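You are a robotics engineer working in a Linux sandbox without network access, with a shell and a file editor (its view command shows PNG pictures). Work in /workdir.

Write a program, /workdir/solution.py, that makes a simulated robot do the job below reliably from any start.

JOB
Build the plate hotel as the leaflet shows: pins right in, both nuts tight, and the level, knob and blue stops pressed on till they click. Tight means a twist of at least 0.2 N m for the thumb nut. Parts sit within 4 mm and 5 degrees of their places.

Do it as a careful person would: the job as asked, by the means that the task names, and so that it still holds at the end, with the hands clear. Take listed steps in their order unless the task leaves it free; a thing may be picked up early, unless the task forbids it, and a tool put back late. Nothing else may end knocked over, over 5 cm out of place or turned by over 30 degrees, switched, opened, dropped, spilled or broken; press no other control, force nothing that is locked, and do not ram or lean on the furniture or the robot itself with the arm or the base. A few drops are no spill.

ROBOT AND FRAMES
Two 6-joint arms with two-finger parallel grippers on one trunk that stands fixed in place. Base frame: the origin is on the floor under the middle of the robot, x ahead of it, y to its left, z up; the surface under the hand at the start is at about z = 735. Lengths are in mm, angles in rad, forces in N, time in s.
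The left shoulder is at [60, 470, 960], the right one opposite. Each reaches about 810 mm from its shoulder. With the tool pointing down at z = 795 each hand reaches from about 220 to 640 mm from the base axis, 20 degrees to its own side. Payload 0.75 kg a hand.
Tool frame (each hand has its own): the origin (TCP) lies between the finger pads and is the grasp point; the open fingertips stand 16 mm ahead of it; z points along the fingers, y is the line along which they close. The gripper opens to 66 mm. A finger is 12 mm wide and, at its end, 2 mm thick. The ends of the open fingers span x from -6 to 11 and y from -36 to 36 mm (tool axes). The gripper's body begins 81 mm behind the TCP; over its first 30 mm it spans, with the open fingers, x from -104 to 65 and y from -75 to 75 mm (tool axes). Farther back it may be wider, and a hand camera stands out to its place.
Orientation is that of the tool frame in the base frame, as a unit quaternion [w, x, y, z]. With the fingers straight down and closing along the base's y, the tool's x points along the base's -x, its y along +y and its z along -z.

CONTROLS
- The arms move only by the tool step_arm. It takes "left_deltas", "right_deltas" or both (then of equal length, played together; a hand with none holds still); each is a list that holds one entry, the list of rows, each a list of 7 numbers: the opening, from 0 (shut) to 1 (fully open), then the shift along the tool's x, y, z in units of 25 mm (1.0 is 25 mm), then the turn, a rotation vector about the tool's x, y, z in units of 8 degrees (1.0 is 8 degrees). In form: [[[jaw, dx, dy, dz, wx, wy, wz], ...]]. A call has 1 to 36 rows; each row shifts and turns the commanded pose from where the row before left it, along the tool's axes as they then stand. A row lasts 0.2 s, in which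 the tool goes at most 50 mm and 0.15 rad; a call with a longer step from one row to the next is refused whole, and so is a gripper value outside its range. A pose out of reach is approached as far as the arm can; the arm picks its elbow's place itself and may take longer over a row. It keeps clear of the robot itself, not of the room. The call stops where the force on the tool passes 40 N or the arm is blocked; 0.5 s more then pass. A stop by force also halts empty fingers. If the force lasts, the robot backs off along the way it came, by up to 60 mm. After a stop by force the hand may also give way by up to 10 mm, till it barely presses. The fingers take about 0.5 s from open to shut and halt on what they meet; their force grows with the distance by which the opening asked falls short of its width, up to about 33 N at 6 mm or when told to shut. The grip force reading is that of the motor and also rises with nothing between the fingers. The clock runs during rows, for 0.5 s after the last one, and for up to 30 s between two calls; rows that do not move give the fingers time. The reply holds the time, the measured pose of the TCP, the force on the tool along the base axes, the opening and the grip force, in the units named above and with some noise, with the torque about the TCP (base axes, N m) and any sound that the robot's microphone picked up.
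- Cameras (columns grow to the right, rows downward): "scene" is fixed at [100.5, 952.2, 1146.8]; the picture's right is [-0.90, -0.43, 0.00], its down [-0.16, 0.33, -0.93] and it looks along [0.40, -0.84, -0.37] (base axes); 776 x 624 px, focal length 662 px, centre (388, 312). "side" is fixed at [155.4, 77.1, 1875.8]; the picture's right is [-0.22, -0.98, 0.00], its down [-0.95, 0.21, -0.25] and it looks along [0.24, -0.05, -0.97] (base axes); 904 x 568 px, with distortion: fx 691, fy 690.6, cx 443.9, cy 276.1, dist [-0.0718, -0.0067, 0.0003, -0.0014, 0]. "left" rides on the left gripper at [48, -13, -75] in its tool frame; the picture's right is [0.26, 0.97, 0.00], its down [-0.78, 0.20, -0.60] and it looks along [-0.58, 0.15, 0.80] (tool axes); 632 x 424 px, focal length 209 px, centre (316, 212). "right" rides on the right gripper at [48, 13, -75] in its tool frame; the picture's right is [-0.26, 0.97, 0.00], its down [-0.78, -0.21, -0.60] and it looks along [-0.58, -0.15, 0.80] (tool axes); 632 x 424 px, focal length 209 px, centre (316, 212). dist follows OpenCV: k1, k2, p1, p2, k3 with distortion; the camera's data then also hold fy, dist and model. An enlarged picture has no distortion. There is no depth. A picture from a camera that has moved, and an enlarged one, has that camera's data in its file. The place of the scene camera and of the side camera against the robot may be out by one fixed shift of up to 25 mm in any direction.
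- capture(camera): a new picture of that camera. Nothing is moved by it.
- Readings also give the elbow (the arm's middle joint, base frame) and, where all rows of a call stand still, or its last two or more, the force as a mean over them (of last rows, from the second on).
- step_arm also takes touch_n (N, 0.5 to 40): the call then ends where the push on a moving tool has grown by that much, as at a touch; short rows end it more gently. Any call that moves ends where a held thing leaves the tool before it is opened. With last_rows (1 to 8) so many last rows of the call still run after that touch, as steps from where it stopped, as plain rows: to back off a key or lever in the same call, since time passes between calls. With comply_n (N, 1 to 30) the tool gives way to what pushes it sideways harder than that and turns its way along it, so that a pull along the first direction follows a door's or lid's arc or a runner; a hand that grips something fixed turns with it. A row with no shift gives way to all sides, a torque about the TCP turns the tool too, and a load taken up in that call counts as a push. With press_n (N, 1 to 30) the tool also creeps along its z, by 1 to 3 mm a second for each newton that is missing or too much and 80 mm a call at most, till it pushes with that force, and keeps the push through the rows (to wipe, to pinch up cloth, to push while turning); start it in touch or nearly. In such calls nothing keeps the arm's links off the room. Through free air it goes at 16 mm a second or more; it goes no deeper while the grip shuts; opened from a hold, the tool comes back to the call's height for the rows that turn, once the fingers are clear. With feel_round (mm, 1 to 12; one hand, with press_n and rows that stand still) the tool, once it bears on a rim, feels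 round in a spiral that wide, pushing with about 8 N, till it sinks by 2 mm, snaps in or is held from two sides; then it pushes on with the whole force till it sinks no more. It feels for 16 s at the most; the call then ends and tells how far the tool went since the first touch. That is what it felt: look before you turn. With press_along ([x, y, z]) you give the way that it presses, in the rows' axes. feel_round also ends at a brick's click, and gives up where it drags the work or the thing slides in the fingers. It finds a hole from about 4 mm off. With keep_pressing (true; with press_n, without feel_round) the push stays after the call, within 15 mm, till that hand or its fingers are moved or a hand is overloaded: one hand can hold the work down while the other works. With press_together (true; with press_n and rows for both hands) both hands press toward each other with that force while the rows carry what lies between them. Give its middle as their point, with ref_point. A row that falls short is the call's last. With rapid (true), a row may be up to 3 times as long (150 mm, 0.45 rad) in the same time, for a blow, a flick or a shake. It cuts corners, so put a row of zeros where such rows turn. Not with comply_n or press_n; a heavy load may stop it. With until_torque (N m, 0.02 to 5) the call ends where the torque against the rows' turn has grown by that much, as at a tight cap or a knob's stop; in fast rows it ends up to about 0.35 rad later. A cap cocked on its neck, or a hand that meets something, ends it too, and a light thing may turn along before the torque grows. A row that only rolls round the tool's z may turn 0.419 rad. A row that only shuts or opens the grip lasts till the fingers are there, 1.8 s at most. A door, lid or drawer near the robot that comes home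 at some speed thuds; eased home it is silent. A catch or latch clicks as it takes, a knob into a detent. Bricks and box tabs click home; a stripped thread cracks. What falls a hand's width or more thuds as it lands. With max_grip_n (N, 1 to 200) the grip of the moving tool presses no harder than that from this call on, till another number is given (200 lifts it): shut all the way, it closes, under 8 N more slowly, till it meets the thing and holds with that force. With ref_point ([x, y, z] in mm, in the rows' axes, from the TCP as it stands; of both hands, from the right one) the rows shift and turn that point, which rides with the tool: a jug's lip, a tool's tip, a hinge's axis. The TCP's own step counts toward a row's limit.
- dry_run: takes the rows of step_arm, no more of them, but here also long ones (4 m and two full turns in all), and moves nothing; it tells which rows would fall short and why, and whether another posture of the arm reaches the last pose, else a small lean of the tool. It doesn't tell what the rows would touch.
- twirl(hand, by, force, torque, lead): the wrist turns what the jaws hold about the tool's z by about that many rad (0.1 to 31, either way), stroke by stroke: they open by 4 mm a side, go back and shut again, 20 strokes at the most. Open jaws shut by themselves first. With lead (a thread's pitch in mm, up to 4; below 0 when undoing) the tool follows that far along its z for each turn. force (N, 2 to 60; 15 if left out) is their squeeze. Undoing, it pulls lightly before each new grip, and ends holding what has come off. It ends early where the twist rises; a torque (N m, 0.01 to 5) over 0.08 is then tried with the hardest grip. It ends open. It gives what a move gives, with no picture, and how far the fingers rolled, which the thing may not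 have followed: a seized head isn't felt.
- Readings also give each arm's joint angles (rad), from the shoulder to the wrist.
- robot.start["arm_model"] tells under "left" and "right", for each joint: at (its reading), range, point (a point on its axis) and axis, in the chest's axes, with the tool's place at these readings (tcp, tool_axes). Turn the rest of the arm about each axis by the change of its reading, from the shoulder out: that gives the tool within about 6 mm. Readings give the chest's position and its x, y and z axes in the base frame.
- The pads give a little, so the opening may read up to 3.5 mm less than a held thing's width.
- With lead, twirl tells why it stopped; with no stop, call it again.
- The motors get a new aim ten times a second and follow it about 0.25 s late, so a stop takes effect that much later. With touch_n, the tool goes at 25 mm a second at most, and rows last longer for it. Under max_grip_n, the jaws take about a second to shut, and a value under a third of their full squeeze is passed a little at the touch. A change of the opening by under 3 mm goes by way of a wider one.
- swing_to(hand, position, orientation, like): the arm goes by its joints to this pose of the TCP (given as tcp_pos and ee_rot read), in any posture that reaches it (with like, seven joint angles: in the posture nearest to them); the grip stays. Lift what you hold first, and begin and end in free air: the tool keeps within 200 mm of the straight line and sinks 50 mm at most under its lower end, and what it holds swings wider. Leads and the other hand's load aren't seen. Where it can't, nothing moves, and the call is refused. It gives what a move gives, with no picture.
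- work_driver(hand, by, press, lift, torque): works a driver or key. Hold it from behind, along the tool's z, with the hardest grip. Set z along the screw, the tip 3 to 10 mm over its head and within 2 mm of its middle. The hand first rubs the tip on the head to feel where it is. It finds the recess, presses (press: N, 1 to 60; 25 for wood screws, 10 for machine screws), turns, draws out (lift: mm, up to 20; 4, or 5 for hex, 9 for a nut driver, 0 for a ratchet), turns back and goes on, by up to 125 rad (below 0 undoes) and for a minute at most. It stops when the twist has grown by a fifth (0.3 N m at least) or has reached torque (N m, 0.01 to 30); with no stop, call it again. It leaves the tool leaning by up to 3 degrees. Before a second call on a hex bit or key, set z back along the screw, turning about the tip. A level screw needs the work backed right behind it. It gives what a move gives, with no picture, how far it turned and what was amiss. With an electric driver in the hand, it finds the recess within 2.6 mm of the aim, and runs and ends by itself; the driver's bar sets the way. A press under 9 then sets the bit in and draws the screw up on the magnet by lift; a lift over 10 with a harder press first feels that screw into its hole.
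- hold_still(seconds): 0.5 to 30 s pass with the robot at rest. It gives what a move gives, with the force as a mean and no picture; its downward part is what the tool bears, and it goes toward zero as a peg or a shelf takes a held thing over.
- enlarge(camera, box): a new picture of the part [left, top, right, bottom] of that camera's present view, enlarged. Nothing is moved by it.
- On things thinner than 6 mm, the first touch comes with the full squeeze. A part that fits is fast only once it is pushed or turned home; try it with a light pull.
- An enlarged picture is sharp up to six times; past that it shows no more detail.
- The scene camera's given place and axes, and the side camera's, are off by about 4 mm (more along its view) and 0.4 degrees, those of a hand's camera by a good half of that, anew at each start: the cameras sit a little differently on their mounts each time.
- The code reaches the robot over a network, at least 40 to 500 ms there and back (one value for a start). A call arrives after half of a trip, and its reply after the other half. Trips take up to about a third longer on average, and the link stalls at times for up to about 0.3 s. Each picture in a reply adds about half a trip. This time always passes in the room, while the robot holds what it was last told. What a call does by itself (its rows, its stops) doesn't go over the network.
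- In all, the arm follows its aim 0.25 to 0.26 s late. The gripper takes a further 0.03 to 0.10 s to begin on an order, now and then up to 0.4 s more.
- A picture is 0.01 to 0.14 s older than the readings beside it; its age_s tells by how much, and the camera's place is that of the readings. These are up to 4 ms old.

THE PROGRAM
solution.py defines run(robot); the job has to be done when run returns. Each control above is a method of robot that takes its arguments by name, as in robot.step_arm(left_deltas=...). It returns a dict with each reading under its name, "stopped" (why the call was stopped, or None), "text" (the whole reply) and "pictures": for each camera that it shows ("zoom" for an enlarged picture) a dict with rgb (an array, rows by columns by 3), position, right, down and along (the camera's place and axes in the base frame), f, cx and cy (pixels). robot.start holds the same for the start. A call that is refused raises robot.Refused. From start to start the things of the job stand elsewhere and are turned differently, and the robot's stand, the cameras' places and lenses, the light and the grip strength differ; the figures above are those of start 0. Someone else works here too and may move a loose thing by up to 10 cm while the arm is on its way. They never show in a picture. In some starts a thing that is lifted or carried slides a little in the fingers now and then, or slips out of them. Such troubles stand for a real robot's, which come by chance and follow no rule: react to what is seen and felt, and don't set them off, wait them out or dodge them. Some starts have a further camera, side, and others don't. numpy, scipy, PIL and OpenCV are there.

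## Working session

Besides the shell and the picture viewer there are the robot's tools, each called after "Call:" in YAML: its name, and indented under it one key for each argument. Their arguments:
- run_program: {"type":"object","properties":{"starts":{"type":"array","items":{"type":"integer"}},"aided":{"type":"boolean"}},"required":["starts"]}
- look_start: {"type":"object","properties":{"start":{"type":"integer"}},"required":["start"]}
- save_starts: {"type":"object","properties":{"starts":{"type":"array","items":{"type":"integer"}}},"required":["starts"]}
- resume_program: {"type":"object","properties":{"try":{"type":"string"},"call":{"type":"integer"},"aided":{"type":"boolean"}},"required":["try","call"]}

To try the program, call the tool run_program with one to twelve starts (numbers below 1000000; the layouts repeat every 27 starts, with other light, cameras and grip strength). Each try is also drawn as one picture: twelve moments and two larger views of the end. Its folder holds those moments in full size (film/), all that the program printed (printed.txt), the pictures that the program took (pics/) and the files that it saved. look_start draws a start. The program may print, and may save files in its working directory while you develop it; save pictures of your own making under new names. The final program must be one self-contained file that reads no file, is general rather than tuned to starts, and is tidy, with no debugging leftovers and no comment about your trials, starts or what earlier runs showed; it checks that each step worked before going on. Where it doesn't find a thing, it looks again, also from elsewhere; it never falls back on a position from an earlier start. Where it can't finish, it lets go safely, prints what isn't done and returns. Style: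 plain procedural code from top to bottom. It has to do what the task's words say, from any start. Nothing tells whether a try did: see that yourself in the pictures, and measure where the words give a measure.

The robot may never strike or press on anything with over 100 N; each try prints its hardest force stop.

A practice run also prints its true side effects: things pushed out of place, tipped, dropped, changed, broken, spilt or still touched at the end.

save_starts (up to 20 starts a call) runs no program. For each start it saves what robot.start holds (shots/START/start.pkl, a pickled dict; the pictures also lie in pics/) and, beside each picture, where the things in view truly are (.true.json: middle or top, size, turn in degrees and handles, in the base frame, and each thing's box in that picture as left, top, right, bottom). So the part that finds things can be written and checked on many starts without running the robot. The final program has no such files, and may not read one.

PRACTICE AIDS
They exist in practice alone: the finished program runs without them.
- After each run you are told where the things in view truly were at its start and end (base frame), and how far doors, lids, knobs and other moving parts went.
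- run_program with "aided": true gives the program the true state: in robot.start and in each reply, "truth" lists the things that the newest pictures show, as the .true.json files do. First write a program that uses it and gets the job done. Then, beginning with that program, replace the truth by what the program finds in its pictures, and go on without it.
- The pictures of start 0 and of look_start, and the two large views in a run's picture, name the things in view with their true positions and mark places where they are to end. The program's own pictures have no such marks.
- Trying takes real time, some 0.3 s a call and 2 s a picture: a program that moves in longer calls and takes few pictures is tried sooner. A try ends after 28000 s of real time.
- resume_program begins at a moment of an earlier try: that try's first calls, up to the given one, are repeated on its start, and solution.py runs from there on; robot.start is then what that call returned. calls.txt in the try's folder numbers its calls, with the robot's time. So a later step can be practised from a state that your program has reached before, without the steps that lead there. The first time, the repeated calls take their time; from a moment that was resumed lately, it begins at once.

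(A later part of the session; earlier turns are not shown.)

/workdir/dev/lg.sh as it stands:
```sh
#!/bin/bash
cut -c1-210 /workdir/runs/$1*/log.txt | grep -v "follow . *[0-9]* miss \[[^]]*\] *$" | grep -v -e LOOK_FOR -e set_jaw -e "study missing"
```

```bash
cd /workdir; dev/lg.sh 022 | grep -v -e "bear_on True w 2[0-9.]* *$" -e "see .* True"
```

```text
[334 0]   CHECKPOINT 334 screw
[334 0]   STROKE right 19 37.5
[337 545]   HEIGHT_OF_NUT 1.799635032774063
[340 547]   HEIGHT_OF_NUT 1.2768605641567774
[346 564]       reply step_arm stopped in row 6 (right hand): the torque grew by the amount asked; the commanded pose is now the measured one ['stopped in row 6 (right hand): the torque grew by the amount asked
[346 564]   bear_on False w 25.0 
[350 567]   HEIGHT_OF_NUT 0.6163490132833545
[353 571]       reply step_arm stopped in row 4 (right hand): the torque grew by the amount asked; the commanded pose is now the measured one ['stopped in row 4 (right hand): the torque grew by the amount asked
[353 571]   bear_on False w 24.5 
[355 574]  SCREW_DOWN True
[355 574]  CHECKPOINT 355 nut
[355 574]  PLAN nut@[637. 168.] left -> [543.  24. 951.] | pick lean 37 az -4 cam low c 0.3+0.2 | put lean 37 az -47 cam low c 0.0+0.0 | total 1.3 0.1s
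[365 588]  TAKE True
[366 593]    follow l  16 miss [-3.2 -1.5  2.7] off [ 1.8 -2.8 37.4] rot [-0.1  0.1 -0.5] w 25.0 F [-1. -0.  1.] Mz 0.0
[369 595]     follow l  3 miss [ 1.2  2.3 -3.1] off [-2.5  1.3 10.9] rot [-0.1 -0.1  0.1] w 25.0 F [-1.  1.  2.] Mz 0.01
[372 596]     follow l  1 miss [ 0.9  1.3 -1.1] off [-1.3  0.7  7.9] rot [ 0.2 -0.3  0.2] w 25.0 F [-2.  2.  1.] Mz -0.02
[373 597]     follow l  1 miss [-0.5 -0.4 -1. ] off [ 0.4 -0.5  8. ] rot [ 0.1 -0.2  0.2] w 25.0 F [ 3. -2. -2.] Mz -0.01
[374 598]    bear_on True w 25.0 off [1.6 3.3 7.7] rot [-0.3  1.3 -0.1] w 25.0 F [ 2. -1.  8.] Mz -0.01
[375 600]    relax None w 25.0 off [2.1 3.6 7.6] rot [-0.4  1.4 -0.5] w 25.0 F [ 2. -3. -1.] Mz -0.03
[376 600]     follow l  1 miss [0.9 0.6 1.4] off [-0.6  1.2 15.4] rot [-0.4  0.3 -0.2] w 25.0 F [ 1. -1. -2.] Mz 0.0
[379 602]     follow l  1 miss [-0.6 -0.7  1.8] off [ 0.8 -0.6 10.8] rot [0.4 0.2 0.2] w 25.0 F [ 1. -0.  1.] Mz -0.02
[380 603]     follow l  1 miss [ 0.3  0.  -1.4] off [-0.1  0.4  7.6] rot [-0.3 -0.1 -0.2] w 25.0 F [1. 0. 2.] Mz 0.0
[381 604]    bear_on True w 24.5 off [-0.1  0.4  0.4] rot [ 0.1 -0.2 -0.2] w 24.5 F [-0.  1.  5.] Mz -0.07
[381 604]   ENTER True
[382 605]    bear_on True w 24.5 off [-0.1  0.6  0.4] rot [ 0.1 -0.1 -0.1] w 24.5 F [0. 1. 5.] Mz -0.05
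[383 607]    press True w 24.5 off [-0.2  0.9  0.3] rot [ 0.1 -0.  -0.1] w 24.5 F [ 0. -0.  6.] Mz 0.06
[384 608]    relax None w 24.5 off [-0.1 -0.3 -0. ] rot [ 0.2 -0.4 -0.3] w 24.5 F [ 2. -1. -1.] Mz -0.02
[384 608]   PUSH_HOME True
[388 611]  FIT True
[388 611]   CHECKPOINT 388 screw
[388 611]   STROKE left 12 37.5
[391 614]   HEIGHT_OF_NUT 6.601027478832236
[394 616]   HEIGHT_OF_NUT 6.718003797628114
[418 664]   HEIGHT_OF_NUT 5.390973933857026
[441 711]   HEIGHT_OF_NUT 4.454849941084603
[464 758]   HEIGHT_OF_NUT 3.428184561026029
[486 802]   HEIGHT_OF_NUT 2.2932709944975898
[509 849]   HEIGHT_OF_NUT 1.1080299637276312
[516 863]       reply step_arm stopped in row 8 (left hand): the torque grew by the amount asked; the commanded pose is now the measured one ['stopped in row 8 (left hand): the torque grew by the amount asked; 
[516 863]   bear_on False w 24.4 
[520 866]   HEIGHT_OF_NUT 0.7598194702406147
[523 870]       reply step_arm stopped in row 3 (left hand): the torque grew by the amount asked; the commanded pose is now the measured one ['stopped in row 3 (left hand): the torque grew by the amount asked; 
[523 870]   bear_on False w 24.7 
[524 872]   glide FAILED
[524 872]  SCREW_DOWN True
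[524 872]  CHECKPOINT 524 knob
[524 872]  PLAN knob@[541. 436.] left -> [543. -38. 944.] | pick lean 45 az -105 cam low c 0.4+0.0 | put lean 45 az -48 cam low c 0.4+0.0 | total 0.9 0.1s
[527 877]   see knob False moved [ 0. -0.  0.] 0.0 n 94 0.51/34/6 0.52/34/4 0.46/33/2
[527 877]  TAKE False
[556 914]  CHECKPOINT 556 knob
[556 914]  PLAN knob@[541. 436.] left -> [543. -38. 944.] | pick lean 45 az -105 cam low c 0.4+0.0 | put lean 45 az -48 cam low c 0.3+0.0 | total 0.8 0.1s
[559 919]   see knob False moved [0. 0. 0.] 0.0 n 99 0.54/39/5 0.48/37/4 0.51/36/1
[559 919]  TAKE False
[588 956]  CHECKPOINT 588 knob
[588 956]  PLAN knob@[540. 436.] left -> [543. -38. 944.] | pick lean 45 az -105 cam low c 0.4+0.0 | put lean 45 az -48 cam low c 0.3+0.0 | total 0.8 0.1s
[591 960]   see knob False moved [-0. -0.  0.] 0.0 n 98 0.44/32/5 0.51/35/2 0.43/32/2
[591 960]  TAKE False
[620 997]  CHECKPOINT 620 knob
[620 997]  PLAN knob@[540. 436.] left -> [543. -37. 944.] | pick lean 45 az -105 cam low c 0.4+0.0 | put lean 45 az -48 cam low c 0.3+0.0 | total 0.8 0.1s
[623 1002]   see knob False moved [-0.  0. -0.] 0.0 n 96 0.50/34/4 0.48/34/3 0.51/37/1
[623 1002]  TAKE False
[652 1039]  CHECKPOINT 652 knob
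[652 1039]  PLAN knob@[540. 436.] left -> [543. -37. 944.] | pick lean 45 az -105 cam low c 0.4+0.0 | put lean 45 az -48 cam low c 0.3+0.0 | total 0.8 0.1s
[655 1044]   see knob False moved [0. 0. 0.] 0.0 n 98 0.47/32/5 0.39/31/3 0.41/31/1
[655 1044]  TAKE False
[655 1044]  CHECKPOINT 655 end
```

```bash
cd /workdir; ls; wc -l src/*; ls dev; ls runs | tail -30
```

```text
data
dev
pics
runs
shots
solution.py
src
start0
v
   83 src/a_base.py
  133 src/b_shape.py
  113 src/c_parts.py
  138 src/d_fit.py
  114 src/e_track.py
  169 src/f_arm.py
  152 src/g_plan.py
  120 src/h_look.py
  202 src/i_find.py
  178 src/j_grip.py
  181 src/k_work.py
   76 src/l_nut.py
   66 src/z_run.py
 1725 total
build.py
dims.py
draw.py
err3.pkl
errfit.py
geo1.py
geo2.py
geo3.py
harness.py
kin0.py
lag.py
lg.sh
load.py
mk.sh
models0.py
mont.py
obs_hand.pkl
ortho.py
ov.py
plot.py
sub.py
t_col.py
t_find.py
t_plan.py
top.py
x_survey.py
005_start3
006_start3
006_start4
006_start5
006_start6
007_start3
008_start3
009_start3
010_start3
011_start3
012_start20
012_start3
012_start7
013_start11
013_start15
013_start19
013_start23
013_start3
013_start8
014_start3
015_start3
016_start3
017_start3
017_start4
017_start5
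018_start3
019_start3
020_start3
021_start3
022_start3
```

```bash
cd /workdir; cat src/a_base.py src/b_shape.py src/c_parts.py
```

```text
"""Builds the plate hotel.

The hand cameras fit edge models of the parts to their pictures. Every grip and
every fit is planned against a model of the room, steered by those pictures and
checked before the next one begins. Lengths are in mm, angles in rad.
"""
import functools
import itertools
from types import SimpleNamespace as Record

import cv2
import numpy as np
from numpy import cos, pi, radians, sin
from numpy.linalg import inv, norm
from scipy.spatial import ConvexHull
from scipy.spatial.transform import Rotation

cv2.setNumThreads(1)
EX, EY, EZ = np.eye(3)


# ---------------------------------------------------------------- poses

def rot_x(a):
    return np.array([[1, 0, 0], [0, cos(a), -sin(a)], [0, sin(a), cos(a)]])


def rot_y(a):
    return np.array([[cos(a), 0, sin(a)], [0, 1, 0], [-sin(a), 0, cos(a)]])


def rot_z(a):
    return np.array([[cos(a), -sin(a), 0], [sin(a), cos(a), 0], [0, 0, 1]])


def turn(vector):
    return cv2.Rodrigues(np.array(vector, float))[0]


def turn_vector(R):
    return Rotation.from_matrix(R[:3, :3]).as_rotvec()


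def pose(R=np.eye(3), p=(0, 0, 0)):
    T = np.eye(4)
    T[:3, :3] = R
    T[:3, 3] = p
    return T


def shift(x, y=None, z=None):
    return pose(p=x if y is None else (x, y, z))


def twist_pose(d):
    return pose(turn(d[3:]), d[:3])


def twist_of(T):
    return np.r_[T[:3, 3], turn_vector(T)]


def apply(T, points):
    return np.asarray(points, float) @ T[:3, :3].T + T[:3, 3]


def blend(A, B, t):
    return pose(A[:3, :3] @ turn(t * turn_vector(A[:3, :3].T @ B[:3, :3])),
                A[:3, 3] + t * (B[:3, 3] - A[:3, 3]))


def unit(v):
    return v / np.maximum(norm(v, axis=-1, keepdims=True), 1e-12)


def wrap(a):
    return (a + pi) % (2 * pi) - pi


def yaw_of(T):
    return np.arctan2(T[1, 0], T[0, 0])


# ---------------------------------------------------------------- shapes
# A shape is a set of convex solids. Its edge samples are rows of
# [point, tangent, normal of one face, normal of the other, solid, smooth].

def axis_frame(axis):
    """Maps (u, v, along) to x, y, z for a solid drawn out along x, y or z."""
    return {"x": np.array([EY, EZ, EX]), "y": np.array([EX, EZ, EY]), "z": np.eye(3)}[axis]


def hull(corners, step=2.5):
    """The convex solid with these corners."""
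    corners = np.array(corners, float)
    skin = ConvexHull(corners)
    planes, rows = skin.equations * [1, 1, 1, -1], []
    for i, k in itertools.product(range(len(planes)), range(3)):
        j = skin.neighbors[i, k]
        n1, n2 = planes[i, :3], planes[j, :3]
        if i < j and n1 @ n2 < 0.9999:
            a, b = corners[np.delete(skin.simplices[i], k)]
            count = int(round(norm(b - a) / step - 0.3))
            rows += [np.r_[a + (b - a) * (m + 0.5) / count, unit(b - a), n1, n2, 0, n1 @ n2 > 0.9]
                     for m in range(count)]
    return Record(planes=np.unique(planes.round(5), axis=0), samples=np.array(rows).reshape(-1, 14),
                  cones=[], corners=corners)


def prism(axis, outline, lo, hi, step=2.5):
    """A convex outline drawn out from lo to hi along the axis."""
    return hull(np.array([(*p, h) for p in outline for h in (lo, hi)]) @ axis_frame(axis), step)


def box(x0, x1, y0, y1, z0, z1, step=2.5):
    x0, x1, y0, y1 = min(x0, x1), max(x0, x1), min(y0, y1), max(y0, y1)
    return prism("z", [(x0, y0), (x1, y0), (x1, y1), (x0, y1)], z0, z1, step)


def circle_samples(F, centre, r, h, n1, n2, smooth, step=1.5):
    a = np.linspace(0, 2 * pi, max(12, int(2 * pi * r / step)), endpoint=False)
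    out = np.c_[cos(a), sin(a), 0 * a]
    return np.c_[(out * r + [*centre, h]) @ F, np.c_[-sin(a), cos(a), 0 * a] @ F,
                 (out * n1[0] + EZ * n1[1]) @ F, (out * n2[0] + EZ * n2[1]) @ F,
                 0 * a, smooth + 0 * a]


def lathe(axis, centre, profile):
    """A convex round solid; the profile lists (radius, height) from bottom to top."""
    F, P = axis_frame(axis), np.array(profile, float)
    side = np.diff(P, axis=0)
    normals = np.vstack([[0, -1], unit(np.c_[side[:, 1], -side[:, 0]]), [0, 1]])
    samples = [circle_samples(F, centre, *P[i], normals[i], normals[i + 1],
                              normals[i] @ normals[i + 1] > 0.6) for i in range(len(P))]
    a = np.arange(8) * pi / 4
    ring = np.c_[cos(a), sin(a)] * P[:, 0].max() + centre
    solid = prism(axis, ring, P[0, 1], P[-1, 1], step=1e3)
    solid.samples = np.vstack(samples)
    solid.cones = [(F, np.array([*centre, 0.0]), P[i], P[i + 1], normals[i + 1])
                   for i in range(len(side)) if norm(side[i]) > 2]
    return solid


def rounded(r, lo, hi, below, above):
    """The profile of a cylinder whose rims are rounded by these radii."""
    arc = radians([15, 45, 75])
    bottom = [(r - below * (1 - sin(a)), lo + below * (1 - cos(a))) for a in [0, *arc[1:2], pi / 2]]
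    top = [(r - above * (1 - cos(a)), hi - above * (1 - sin(a))) for a in [0, *arc[1:2], pi / 2]]
    return (bottom if below else [(r, lo)]) + (top if above else [(r, hi)])


def hole(axis, centre, r, h, facing):
    """The rim of a hole in a face that looks along (+1) or against (-1) the axis."""
    samples = circle_samples(axis_frame(axis), centre, r, h, (0, facing), (0, facing), 0)
    return Record(planes=None, samples=samples, cones=[])


def make_shape(items):
    solids = [s for s in items if s.planes is not None]
    samples, cones = [], []
    for i, item in enumerate(solids + [s for s in items if s.planes is None]):
        samples.append(item.samples + np.eye(14)[12] * i)
        cones += [(i, *c) for c in item.cones]
    shape = Record(planes=np.vstack([s.planes for s in solids]), cones=cones,
                   first=np.cumsum([0] + [len(s.planes) for s in solids[:-1]]),
                   corners=[s.corners for s in solids])
    shape.lo, shape.hi = np.vstack(shape.corners).min(0), np.vstack(shape.corners).max(0)
    S = np.vstack(samples)
    point, n1, n2 = S[:, :3], S[:, 6:9], S[:, 9:12]
    past1, past2 = [depth_outside(shape, point + 0.4 * (a - b)) < 0 for a, b in ((n1, n2), (n2, n1))]
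    outside = depth_outside(shape, point + 0.4 * (n1 + n2)) > 0
    seam = ((n1 * n2).sum(1) < 0.6) & outside & (past1 != past2)
    shape.all_samples = S
    shape.kept = (outside | (past1 != past2)) & ~seam
    shape.samples = S[shape.kept]
    return shape


def depth_outside(shape, points):
    """About how far the points lie outside the shape (negative inside)."""
    height = points @ shape.planes[:, :3].T - shape.planes[:, 3]
    return np.maximum.reduceat(height, shape.first, axis=1).min(1)


def sight_blocked(shape, eye, points, grow=-0.2):
    """For each point and solid, whether the solid stands between the eye and the point."""
    N = shape.planes[:, :3].astype(np.float32)
    room = (shape.planes[:, 3] + grow - N @ eye).astype(np.float32)
    rate = (points - eye).astype(np.float32) @ N.T
    t = room / np.where(np.abs(rate) < 1e-6, 1e-6, rate)
    enter = np.maximum.reduceat(np.where(rate <= -1e-6, t, 0), shape.first, axis=1)
    leave = np.minimum.reduceat(np.where(rate > -1e-6, t, 1), shape.first, axis=1)
    return enter < np.minimum(leave, 1)


def facing_edges(shape, eye):
    """The edge samples that face the eye (shape frame); the last column marks outlines."""
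    S = shape.samples
    view = unit(eye - S[:, :3])
    f1, f2 = (S[:, 6:9] * view).sum(1), (S[:, 9:12] * view).sum(1)
    outline = np.minimum(f1, f2) < 0
    keep = (np.maximum(f1, f2) > 0.02) & (outline | (S[:, 13] == 0))
    rows = [np.c_[S[:, :13], outline][keep]]
    for i, F, centre, a, b, n in shape.cones:
        e = F @ eye - centre
        c = (n @ a - n[1] * e[2]) / max(n[0] * np.hypot(e[0], e[1]), 1e-9)
        if abs(c) < 1:
            count = int(norm(b - a) / 1.5)
            along = a + (b - a) * (np.arange(count)[:, None] + 0.5) / count
            for angle in np.arctan2(e[1], e[0]) + np.arccos(c) * np.array([1, -1]):
                B = np.array([[cos(angle), sin(angle), 0], EZ])
                rest = np.r_[unit(b - a) @ B @ F, n @ B @ F, n @ B @ F, i, 1]
                rows.append(np.c_[(along @ B + centre) @ F, np.tile(rest, (count, 1))])
    return np.vstack(rows)


# ---------------------------------------------------------------- the kit and the robot's body

TABLE = 735.0
BOTH = (-1, 1)
PAD = np.array([2.8, 0, 11.0])


def peg(centre, r, lo, hi, axis="z"):
    return lathe(axis, centre, [(r, lo), (r, hi - 1.8), (r - 1, hi)])


def foot_solids():
    solids = [box(-165, 165, -100, 100, 0, 14, 4), lathe("z", (-135.3, -59.8), [(16.7, 14), (16.7, 20)]),
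              hole("z", (-135.3, -59.8), 13.4, 20, 1)]
    end_wall = (31.3, 14), (31.3, 54), (27.2, 54), (25.5, 51), (25.5, 14)
    long_wall = (14, 14), (14, 54), (9.3, 54), (7.6, 51), (7.6, 14)
    for x, s in itertools.product((-60, 60), BOTH):
        solids += [prism("y", [(x + s * a, z) for a, z in end_wall], 61.8, 89.8),
                   prism("x", [(75.8 + s * a, z) for a, z in long_wall], x - 25.5, x + 25.5),
                   hole("y", (x, 34), 3.5, 75.8 + s * 14, s)]
    for s in BOTH:
        solids.append(box(138 + s * 18, 138 + s * 15.4, -74.8, -44.8, 14, 30))
        solids += [box(138 + s * 15.4, 138 + s * 2.9, -59.8 + t * 15, -59.8 + t * 12.4, 14, 30) for t in BOTH]
    return solids


def upright_solids():
    solids = [box(-25, 25, -6.9, 6.9, 0, 75.7), box(-9, 9, -6.9, 6.9, 115.8, 146.2),
              box(-9, 9, -6.9, 6.9, 172.3, 185.2), peg((0, 0), 2.9, 185.2, 208)]
    for s in BOTH:
        solids += [box(s * 9, s * 25, -6.9, 6.9, 75.7, 185.2), hole("y", (0, 20), 3.4, s * 6.9, s)]
    for top in (71.7, 142):
        solids.append(box(-19.7, 19.7, -16.4, -13.6, top - 20.3, top))
        solids += [box(s * 16.7, s * 19.7, -13.6, -6.9, top - 20.3, top) for s in BOTH]
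    return solids


def nest_solids():
    solids = [box(-15, 15, -85.5, 85.5, 21.8, 29.8), box(-24, 24, -85.5, -81.7, 0, 21.8),
              box(-15, 15, 80.3, 85.5, 0, 21.8), peg((0, -74.6), 2.9, 29.8, 40)]
    for s, (outer, inner) in itertools.product(BOTH, ((-63.2, -44), (73.6, 54.4))):
        solids += [box(s * 15, s * 47, outer, inner, 24.7, 29.4), box(s * 44.6, s * 47, outer, inner, 29.4, 37.1),
                   box(s * 28, s * 44.6, outer, outer - 2.4 * np.sign(outer), 29.4, 37.1)]
    return solids


def bar_solids():
    return [box(-85, 85, -13, 13, 0, 10), peg((0, 0), 4, 10, 22)] + [hole("z", (x, 0), 4, 10, 1) for x in (-60, 60)]


def pin_solids():
    a = np.arange(6) * pi / 3
    return [prism("y", np.c_[cos(a), sin(a)] * 9.2, -30, 0, 1.5), peg((0, 0), 2.9, 0, 29, "y")]


def post_solids():
    return ([box(-15, 15, -12, 12, 0, 40, 1.5)] + [box(-26.3, 26.3, s * 3.8, s * 6.2, 40, 58, 1.5) for s in BOTH]
            + [box(s * 25, s * 26.3, -3.8, 3.8, 40, 58, 1.5) for s in BOTH])


def finger_solids(s):
    """One finger, in the tool frame, with the gripper shut."""
    def section(z, back, front, outer):
        return [(x, s * y, z) for x in (back, front) for y in (0.095 * (16 - z), outer)]
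    knee = section(-39.5, -21.2, 19.2, 25.5)
    return [hull(section(15.7, -1.7, 7.8, 2.0) + knee, 1.0),
            hull(knee + section(-47, -25, 26.5, 27) + section(-53, -26, 26, 27) + section(-59, -21.5, 21.4, 27), 3.0),
            box(-18.9, 18.9, s * 7.7, s * 26.1, -78, -59, 1.0)]


def hand_solids():
    bracket = (-116, -106), (-104, -84), (-60, -100), (-36, -108), (-36, -130), (-72, -132)
    return [box(-31, 31, -76, 76, -95, -74), box(-36, 25, -25, 25, -135, -95), box(30, 68, -27, 27, -90, -64),
            prism("y", bracket, -26, 26), lathe("z", (0, 0), [(40, -235), (40, -130)])]


def make_kind(solids, rest=np.eye(4), symmetry=1, axis=EZ, grips=(), tilts=(0, 60)):
    """rest is the pose on the table; a grip is (point, closing line, width); tilts bound the tool's lean."""
    return Record(shape=make_shape(solids), rest=rest, grips=grips, tilts=radians(tilts),
                  turns=[pose(turn(axis * 2 * pi * k / symmetry)) for k in range(symmetry)])


def round_kind(solids, height, width):
    return make_kind(solids, symmetry=24, grips=[((0, 0, height), EY, width)], tilts=(0, 55))


HOLDER = [box(-30, 30, -14.2, 14.2, 0, 5.4, 1.5), box(-26.8, 26.8, -6.3, 6.3, 5.4, 17.5, 1.5)]
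FINGERS = {s: make_shape(finger_solids(s)) for s in BOTH}
HAND = make_shape(hand_solids())
LIMB = make_shape([lathe("z", (0, 0), [(44, -30), (44, 310)])])
KINDS = {
    "foot": make_kind(foot_solids()),
    "upright": make_kind(upright_solids(), pose(rot_x(-pi / 2), (0, -92.6, 6.9)),
                         grips=[((0, -2, 100), EX, 50)], tilts=(45, 100)),
    "pin": make_kind(pin_solids(), shift(0, 15, 8), 6, EY, [((0, -18, 1), EX, 18.4)], (0, 50)),
    "bar": make_kind(bar_solids(), symmetry=2, grips=[((x, 0, 8), EY, 26) for x in (-22, 22)]),
    "nut": round_kind([lathe("z", (0, 0), [(7.8, 0), (7.8, 6.8)]), hole("z", (0, 0), 3.1, 18, 1),
                       lathe("z", (0, 0), [(13, 6.8), (13, 17), (12, 18)])], 13, 26),
    "knob": round_kind([lathe("z", (0, 0), [(10.6, 0), (10.6, 14)]),
                        lathe("z", (0, 0), rounded(15.6, 14, 27.5, 1, 2.5))], 21, 31.2),
    "nest": make_kind(nest_solids(), grips=[((0, y, 26), EX, 30) for y in (30, 10)]),
    "stop": round_kind([lathe("z", (0, 0), rounded(8.9, 0, 18, 1, 1.7))], 11.5, 17.8),
    "post": make_kind(post_solids(), symmetry=2, grips=[((0, 0, 34), EY, 24), ((0, 0, 49), EY, 12.4)]),
    "level": round_kind([lathe("z", (0, 0), rounded(12.6, 0, 18, 1, 1)), hole("z", (0, 0), 4.6, 18, 1)], 15, 25.2),
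    "holder": make_kind(HOLDER),
    "holder with target": make_kind(HOLDER + [box(-23, 23, -2, 2, 17.5, 66, 1.5)], symmetry=2),
    "target": make_kind([box(-23, 23, -2, 2, 0, 60, 1.5)], grips=[((0, 0, 46), EY, 4)]),
    "leaflet": make_kind([box(-209, 209, 0, 3, 0, 304, 5)], pose(rot_x(radians(-29.5)), (0, 0, 2))),
    "unseen": make_kind([box(170, 900, -800, 800, TABLE, TABLE + 90, 1e3),
                         prism("y", [(620, TABLE), (750, TABLE + 320), (950, TABLE + 320), (950, TABLE)], -800, 800, 1e3)]),
    "stand": make_kind([box(-300, 170, -690, 690, TABLE - 60, TABLE + 100, 1e3)]
                       + [lathe("z", (60, s * 470), [(95, TABLE + 100), (95, TABLE + 260)]) for s in BOTH]),
}
```

```bash
cd /workdir; cat src/d_fit.py src/e_track.py src/f_arm.py
```

```text
# ---------------------------------------------------------------- fitting shapes to pictures
# Poses here are in the camera's frame: x right, y down, z along the view.

def make_picture(raw):
    rgb = np.asarray(raw["rgb"])[..., :3]
    tone = np.log(cv2.GaussianBlur(rgb.astype(np.float32), (0, 0), 0.7) + 25)
    return Record(rgb=rgb, tone=tone, f=float(raw["f"]), size=np.array(rgb.shape[1::-1]),
                  centre=np.array([raw["cx"], raw["cy"]]) - 0.5,
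                  pose=pose(Rotation.from_matrix(np.array([raw["right"], raw["down"], raw["along"]]).T)
                            .as_matrix(), raw["position"]))


def project(picture, points):
    return points[..., :2] / np.maximum(points[..., 2:], 1e-3) * picture.f + picture.centre


def in_picture(picture, points, margin=4):
    uv = project(picture, points)
    return (points[..., 2] > 20) & (uv > margin).all(-1) & (uv < picture.size - 1 - margin).all(-1)


def read_pixels(image, uv):
    flat = uv.reshape(len(uv), -1, 2).astype(np.float32)
    found = cv2.remap(image, flat, None, cv2.INTER_LINEAR, borderMode=cv2.BORDER_REPLICATE)
    return found.reshape(uv.shape[:-1] + image.shape[2:])


def unhidden(points, blockers):
    """Which camera-frame points no blocker (shape, pose, margin) hides."""
    free = np.ones(len(points), bool)
    for shape, T, margin in blockers:
        back = inv(T)
        eye, local = back[:3, 3], apply(back, points)
        rate = np.where(np.abs(local - eye) < 1e-6, 1e-6, local - eye)
        t = np.sort([(shape.lo - 2 * margin - eye) / rate, (shape.hi + 2 * margin - eye) / rate], axis=0)
        near = free & (np.maximum(t[0].max(1), 0) < np.minimum(t[1].min(1), 1))
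        if near.any():
            free[near] = ~sight_blocked(shape, eye, local[near], margin).any(1)
    return free


def edges_in_view(pictures, bodies, T, blockers, spacing=3.5):
    """The visible edge samples of bodies [(shape, pose in T's frame)].

    Rows of [point, tangent, outline, index of the sharpest picture of it, index of the body].
    """
    rows = []
    for i, (shape, B) in enumerate(bodies):
        eye = inv(T @ B)[:3, 3]
        S = facing_edges(shape, eye)
        X = apply(T @ B, S[:, :3])
        which, scale = np.full(len(S), -1), np.zeros(len(S))
        for k in np.argsort([p.f for p in pictures]):
            seen = in_picture(pictures[k], X)
            which[seen], scale[seen] = k, pictures[k].f / X[seen, 2]
        keep = np.arange(len(S)) * 0.618034 % 1 < 2 * scale / spacing
        if keep.any():
            S, X, which = S[keep], X[keep], which[keep]
            own = sight_blocked(shape, eye, S[:, :3])
            keep = ~(own & (S[:, 12:13] != np.arange(own.shape[1]))).any(1)
            others = [(s, T @ C, -0.2) for j, (s, C) in enumerate(bodies) if j != i]
            keep[keep] = unhidden(X[keep], list(blockers) + others)
            rows.append(np.c_[apply(B, S[:, :3]), S[:, 3:6] @ B[:3, :3].T, S[:, 13], which,
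                              np.full(len(S), i)][keep])
    return np.vstack(rows + [np.zeros((0, 9))])


def edge_geometry(picture, S, T):
    """Pixel, normal and the normal's rate of change with a twist of T, for each sample."""
    X, D = apply(T, S[:, :3]), S[:, 3:6] @ T[:3, :3].T
    tangent = D[:, :2] - X[:, :2] * D[:, 2:] / X[:, 2:]
    usable = norm(tangent, axis=1) > 0.25
    normal = unit(tangent) @ [[0, 1], [-1, 0]]
    slope = np.c_[normal, -(normal * X[:, :2]).sum(1) / X[:, 2]] * picture.f / X[:, 2:] @ T[:3, :3]
    return project(picture, X), normal, np.c_[slope, np.cross(S[:, :3], slope)], usable


def edge_peaks(picture, uv, normal, reach):
    """Where along each normal the picture has an edge, and how distinct it is (0 to 1)."""
    across = np.arange(-reach - 2, reach + 3.0)
    tangent = normal @ [[0, 1], [-1, 0]]
    grid = (uv[:, None, None] + across[None, :, None, None] * normal[:, None, None]
            + np.array([-1.5, 0, 1.5])[None, None, :, None] * tangent[:, None, None])
    tone = read_pixels(picture.tone, grid)
    mean = tone.mean(2)
    step = norm(mean[:, 2:] - mean[:, :-2], axis=2) / 2
    skew = norm(tone[:, 1:-1, 2] - tone[:, 1:-1, 0], axis=2) / 3
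    left, mid, right = step[:, :-2], step[:, 1:-1], step[:, 2:]
    peak = (mid >= left) & (mid > right) & (skew[:, 1:-1] < 0.5 * mid + 0.004)
    offset = across[2:-2] + 0.5 * (left - right) / np.minimum(left - 2 * mid + right, -1e-6) * peak
    strength = np.maximum(mid - 0.015, 0)
    return offset, peak * strength / (strength + 0.06)


def edge_equations(pictures, S, T, width):
    """Soft matches of the samples to picture edges about width pixels off."""
    J, miss, weight = np.zeros((len(S), 6)), np.zeros(len(S)), np.zeros(len(S))
    usable = np.zeros(len(S), bool)
    for k, picture in enumerate(pictures):
        mine = S[:, 7] == k
        if mine.any():
            uv, normal, J[mine], usable[mine] = edge_geometry(picture, S[mine], T)
            offset, strength = edge_peaks(picture, uv, normal, int(2.5 * width + 1))
            belief = strength * np.exp(-0.5 * (offset / width) ** 2)
            total = belief.sum(1)
            miss[mine] = (belief * offset).sum(1) / (total + 1e-9)
            weight[mine] = total / (total + 0.25) * usable[mine]
    return J, miss, weight, usable


def fit_pose(pictures, bodies, T, spread, blockers=(), widths=(6, 4, 3, 2, 1.4, 1), prior=None):
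    """Moves T so that the bodies' edges meet those in the pictures.

    spread gives the prior's deviations for a twist of T (or its covariance). Returns the
    pose, its covariance, the share of the outline that was matched and the sample count.
    """
    prior = T if prior is None else prior
    spread = np.asarray(spread, float)
    belief = inv(spread if spread.ndim == 2 else np.diag(spread ** 2))
    result = Record(pose=T, cov=inv(belief), match=0.0, count=0, score=0.0)
    for stage, width in enumerate(widths):
        if stage % 2 == 0:
            S = edges_in_view(pictures, bodies, T, blockers)
            if len(S) < 8:
                return result
        for _ in range(3):
            J, miss, weight, usable = edge_equations(pictures, S, T, width)
            w = weight / (1.5 * max(width, 1)) ** 2
            info = (J.T * w) @ J + belief
            step = np.linalg.solve(info, J.T @ (w * miss) - belief @ twist_of(inv(prior) @ T))
            T = T @ twist_pose(step)
            if np.abs(J @ step).mean() < 0.05 * width:
                break
    outline = usable & (S[:, 6] > 0)
    return Record(pose=T, cov=inv(info), count=int(outline.sum()), score=float(weight.sum()),
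                  match=float((weight[outline] > 0.4).mean()) if outline.any() else 0.0)


# ---------------------------------------------------------------- where everything is
# Arms, cameras and things are nodes of a tree; each has a pose in its parent. One Kalman
# filter holds the errors of all these poses, six for a node. An arm's are its joint offsets.

room = Record()


def adjoint(T):
    A = np.kron(np.eye(2), T[:3, :3])
    A[:3, 3:] = np.cross(T[:3, 3], T[:3, :3].T).T
    return A


def spread_at(frame, spread):
    """The covariance of a twist whose deviations are given in another frame of the same body."""
    A = adjoint(frame) * spread
    return A @ A.T


def add_node(parent, local, spread, **more):
    count = len(room.cov)
    node = Record(slot=slice(count, count + 6), parent=parent, local=local, basis=np.eye(6), offsets=None)
    vars(node).update(more)
    room.cov = np.pad(room.cov, (0, 6))
    room.cov[node.slot, node.slot] = np.diag(np.square(spread))
    room.nodes.append(node)
    return node


def place(node):
    return node.local if node.parent is None else place(node.parent) @ node.local


def rates(node):
    """How the node's twist, in its own frame, depends on the filter's errors."""
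    if node is None:
        return np.zeros((6, len(room.cov)))
    J = adjoint(inv(node.local)) @ rates(node.parent)
    J[:, node.slot] += node.basis
    return J


def relative(node, base):
    """The node's pose as seen from base, and the rates of that pose."""
    Z = place(node) if base is None else inv(place(base)) @ place(node)
    return Z, rates(node) - adjoint(inv(Z)) @ rates(base)


def correct(H, S, change, cov):
    """Takes in that the quantity with rates H and covariance S changed and now has this covariance."""
    gain = room.cov @ H.T @ inv(S)
    errors = gain @ change
    room.cov = room.cov - gain @ (S - cov) @ gain.T
    room.cov = (room.cov + room.cov.T) / 2
    for node in room.nodes:
        if node.offsets is None:
            node.local = node.local @ twist_pose(errors[node.slot])
        else:
            node.offsets = node.offsets + errors[node.slot]
            node.local = tool_pose(node, node.q + node.offsets)


def measure(node, base, Z, noise):
    """Takes in that the node stands at Z in base, give or take the covariance noise."""
    believed, H = relative(node, base)
    S = H @ room.cov @ H.T + noise
    correct(H, S, twist_of(inv(believed) @ Z), np.zeros((6, 6)))


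def loosen(node, noise, kept=1.0):
    """Lets the node's own pose stray by the covariance noise; kept is the share that it remembers."""
    room.cov[node.slot] *= kept
    room.cov[:, node.slot] *= kept
    room.cov[node.slot, node.slot] += noise


def hand_over(node, parent):
    """From now on the node rides with this parent."""
    local, H = relative(node, parent)
    A = np.eye(len(room.cov))
    A[node.slot] = H
    room.cov = A @ room.cov @ A.T
    node.parent, node.local = parent, local


def add_thing(kind, parent, local, spread=(0,) * 6):
    thing = add_node(parent, local, spread, kind=kind, built=False, tight=False)
    room.things.append(thing)
    return thing


def shape_of(thing):
    return KINDS[thing.kind].shape


def middle_of(shape):
    return (shape.lo + shape.hi) / 2


def centre_of(thing):
    return apply(place(thing), middle_of(shape_of(thing)))


def upright_frame(thing):
    """The frame at the thing's middle that has the room's axes, in the thing's own frame."""
    return pose(place(thing)[:3, :3].T, middle_of(shape_of(thing)))


def things_of(kind, built=False):
    return [t for t in room.things if t.kind == kind and t.built == built]


def rides_on(thing, node):
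    return thing is not None and (thing is node or rides_on(thing.parent, node))
# ---------------------------------------------------------------- the arms
# q holds the six joint angles as the motors read them. The soft joints trail their command
# by a sag and by the friction band, so the command runs that much ahead of the path.

UPPER_ARM, FOREARM, WRIST, BEND, OPEN = 305.85, 300.0, 199.75, 0.19596, 66.0
LOWEST = np.array([-2.9, -1.7, 0.5, -2.9, 0.22, -2.9])
HIGHEST = np.array([2.9, 1.2, 2.9, 2.9, 2.1, 2.9])
STIFFNESS = np.array([72, 240, 210, 30, 130, 9]) * 1e3
WANDER = np.array([1.0, 1.0, 1.0, 2.5, 2.0, 2.5]) / 1e3


def link_poses(arm, q):
    s = arm.side
    upper = pose(rot_z(s * q[0]) @ rot_y(q[1] + BEND), (60, -470 * s, 960))
    fore = upper @ pose(rot_y(q[2] - BEND), (0, 0, UPPER_ARM))
    wrist = fore @ pose(rot_z(s * q[3]) @ rot_y(q[4]) @ rot_z(s * q[5]), (0, 0, FOREARM))
    return upper, fore, wrist @ shift(0, 0, WRIST)


def tool_pose(arm, q):
    return link_poses(arm, q)[2]


def jacobian(arm, q):
    """The tool's twist, in its own frame, for a turn of each joint."""
    upper, fore, tool = [inv(tool_pose(arm, q)) @ T for T in link_poses(arm, q)]
    s = arm.side
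    axes = np.array([s * upper[:3, :3] @ rot_y(-q[1] - BEND) @ EZ, upper[:3, 1], fore[:3, 1], s * fore[:3, 2],
                     rot_z(-s * q[5]) @ EY, s * EZ])
    points = np.array([upper[:3, 3], upper[:3, 3], fore[:3, 3]] + [-WRIST * EZ] * 3)
    return np.c_[np.cross(points, axes), axes].T


def joints_for(arm, T):
    """The motor angles that truly bring the tool to T, or None."""
    s, T = arm.side, inv(place(arm.parent)) @ T @ inv(arm.tool.local)
    wrist = T[:3, 3] - WRIST * T[:3, 2] - (60, -470 * s, 960)
    fold = (wrist @ wrist - UPPER_ARM ** 2 - FOREARM ** 2) / (2 * UPPER_ARM * FOREARM)
    if abs(fold) > 1:
        return None
    heading, elbow = np.arctan2(wrist[1], wrist[0]), np.arccos(fold)
    pitch = np.arctan2(norm(wrist[:2]), wrist[2]) - np.arctan2(FOREARM * sin(elbow), UPPER_ARM + FOREARM * fold)
    M = (rot_z(heading) @ rot_y(pitch + elbow)).T @ T[:3, :3]
    q = np.array([s * heading, pitch - BEND, elbow + BEND, s * np.arctan2(M[1, 2], M[0, 2]),
                  np.arccos(np.clip(M[2, 2], -1, 1)), s * np.arctan2(M[2, 1], -M[2, 0])]) - arm.offsets
    return q if (q > LOWEST).all() and (q < HIGHEST).all() else None


def true_pose(arm, q):
    return place(arm.parent) @ tool_pose(arm, q + arm.offsets) @ arm.tool.local


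def set_joints(arm, q):
    """Takes in new motor angles. What the offsets do not explain fades as the arm moves."""
    step = twist_of(inv(tool_pose(arm, arm.q)) @ tool_pose(arm, q))
    kept = np.exp(-norm(step[:3]) / 200 - norm(step[3:]) / 0.8)
    arm.q, arm.basis, arm.local = q, jacobian(arm, q + arm.offsets), tool_pose(arm, q + arm.offsets)
    arm.tool.local = blend(np.eye(4), arm.tool.local, kept)
    noise = (arm.basis * WANDER ** 2) @ arm.basis.T + np.diag([0.2] * 3 + [0] * 3)
    loosen(arm.tool, (1 - kept ** 2) * noise, kept)


def read_joints(arm, reply):
    """The joint readings, refined by the finer reading of the tool's position."""
    q = np.delete(reply[arm.name + "_joint angles"], 2)
    miss = apply(inv(tool_pose(arm, q)), reply[arm.name + "_tcp_pos"])
    J = jacobian(arm, q)[:3]
    return q + J.T @ np.linalg.solve(J @ J.T + 100 * np.eye(3), miss)


def take_reply(reply):
    for arm in room.arms:
        if arm.name + "_tcp_pos" in reply:
            set_joints(arm, read_joints(arm, reply))
            arm.width = float(reply[arm.name + "_grip_width"])
    room.clicks += "click" in reply["text"].lower()
    return reply


def sag_and_band(q):
    """By how much the command has to lead the joints to bear the arm's weight, and to overcome friction."""
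    load = 8.1 * sin(q[1] + BEND) + 4.8 * sin(q[1] + q[2])
    return np.array([[0, -2.3 * load, -7.5, 0, 0, 0], [1.9, 4 + abs(load), 5, 3, 2, 2.5]]) / 1e3


def stand_easy(arm):
    """Takes it that the command just bears the arm where it is."""
    arm.goal, arm.strain, arm.aim = arm.q, np.zeros(6), arm.q + sag_and_band(arm.q)[0]


def add_arm(name, stand, start):
    base = add_node(stand, np.eye(4), [1.5, 1.5, 1.5, 0.002, 0.002, 0.002])
    arm = add_node(base, np.eye(4), [0.015, 0.02, 0.025, 0.05, 0.06, 0.06], name=name, offsets=np.zeros(6),
                   side=-1 if name == "left" else 1, width=OPEN, jaw=OPEN)
    arm.q = read_joints(arm, start)
    stand_easy(arm)
    arm.tool = add_node(arm, np.eye(4), [0.8, 0.8, 0.5, 0.003, 0.003, 0.003])
    arm.mount = inv(tool_pose(arm, arm.q)) @ make_picture(start["pictures"][name]).pose
    arm.camera = add_node(arm.tool, arm.mount, [2.5, 2.5, 2.5, 0.005, 0.005, 0.005])
    set_joints(arm, arm.q)
    return arm


def steps_between(arm, a, b, length, angle):
    """Joint angles from a (left out) to b, in steps that move the tool no more than that."""
    count = 1
    while True:
        path = [a + (b - a) * k / count for k in range(count + 1)]
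        poses = [tool_pose(arm, q) for q in path]
        moves = np.array([twist_of(inv(A) @ B) for A, B in zip(poses, poses[1:])])
        excess = max(norm(moves[:, :3], axis=1).max() / length, norm(moves[:, 3:], axis=1).max() / angle)
        if excess <= 1:
            return path[1:]
        count = int(count * excess) + 1


def command(arm, aims, **options):
    """Plays these commanded joint angles. Returns False if the robot stopped the move."""
    aims = [q for a, b in zip([arm.aim] + aims, aims) for q in steps_between(arm, a, b, 48, 0.147)]
    for first in range(0, len(aims), 36):
        rows = []
        for q in aims[first:first + 36]:
            step = twist_of(inv(tool_pose(arm, arm.aim)) @ tool_pose(arm, q))
            rows.append([float(v) for v in (arm.jaw / OPEN, *step[:3] / 25, *step[3:] / radians(8))])
            arm.aim = q
        if take_reply(room.robot.step_arm(**{arm.name + "_deltas": [rows]}, **options))["stopped"]:
            stand_easy(arm)
            return False
    return True


def bear_on(arm, path, **options):
    """Commands the path of joint angles, even if something holds the tool back."""
    aims = []
    for q in path:
        moving = np.abs(q - arm.goal) > 4e-4
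        arm.goal, arm.strain = np.where(moving, q, arm.goal), np.where(moving, np.sign(q - arm.goal), arm.strain)
        sag, band = sag_and_band(arm.goal)
        aims.append(arm.goal + sag + band * arm.strain)
    return command(arm, aims + aims[-1:], **options)


def follow(arm, path):
    """Moves through free air along the path of joint angles."""
    sag, band = sag_and_band(arm.q)
    arm.goal, arm.strain = arm.q, np.clip((arm.aim - arm.q - sag) / band, -1, 1)
    done = bear_on(arm, path)
    sag, band = sag_and_band(arm.q)
    arm.goal, arm.aim = arm.q, arm.q + sag + band * arm.strain
    return done


def press(arm, wrench, rows=3):
    """Pushes with this force and torque (N and N mm, in the tool's frame) from where the tool is."""
    spring = jacobian(arm, arm.q).T @ wrench / STIFFNESS
    sag, band = sag_and_band(arm.q)
    arm.goal, arm.strain = arm.q + spring, np.tanh(spring / band)
    aims = [arm.aim + (arm.goal + sag + band * arm.strain - arm.aim) * (k + 1) / rows for k in range(rows)]
    return command(arm, aims + aims[-1:])


def relax(arm):
    """Takes all push off the tool, which stays where it is."""
    press(arm, np.zeros(6), 1)


def set_jaw(arm, width, rows=1):
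    arm.jaw = float(np.clip(width, 0, OPEN))
    command(arm, [arm.aim] * rows)
```

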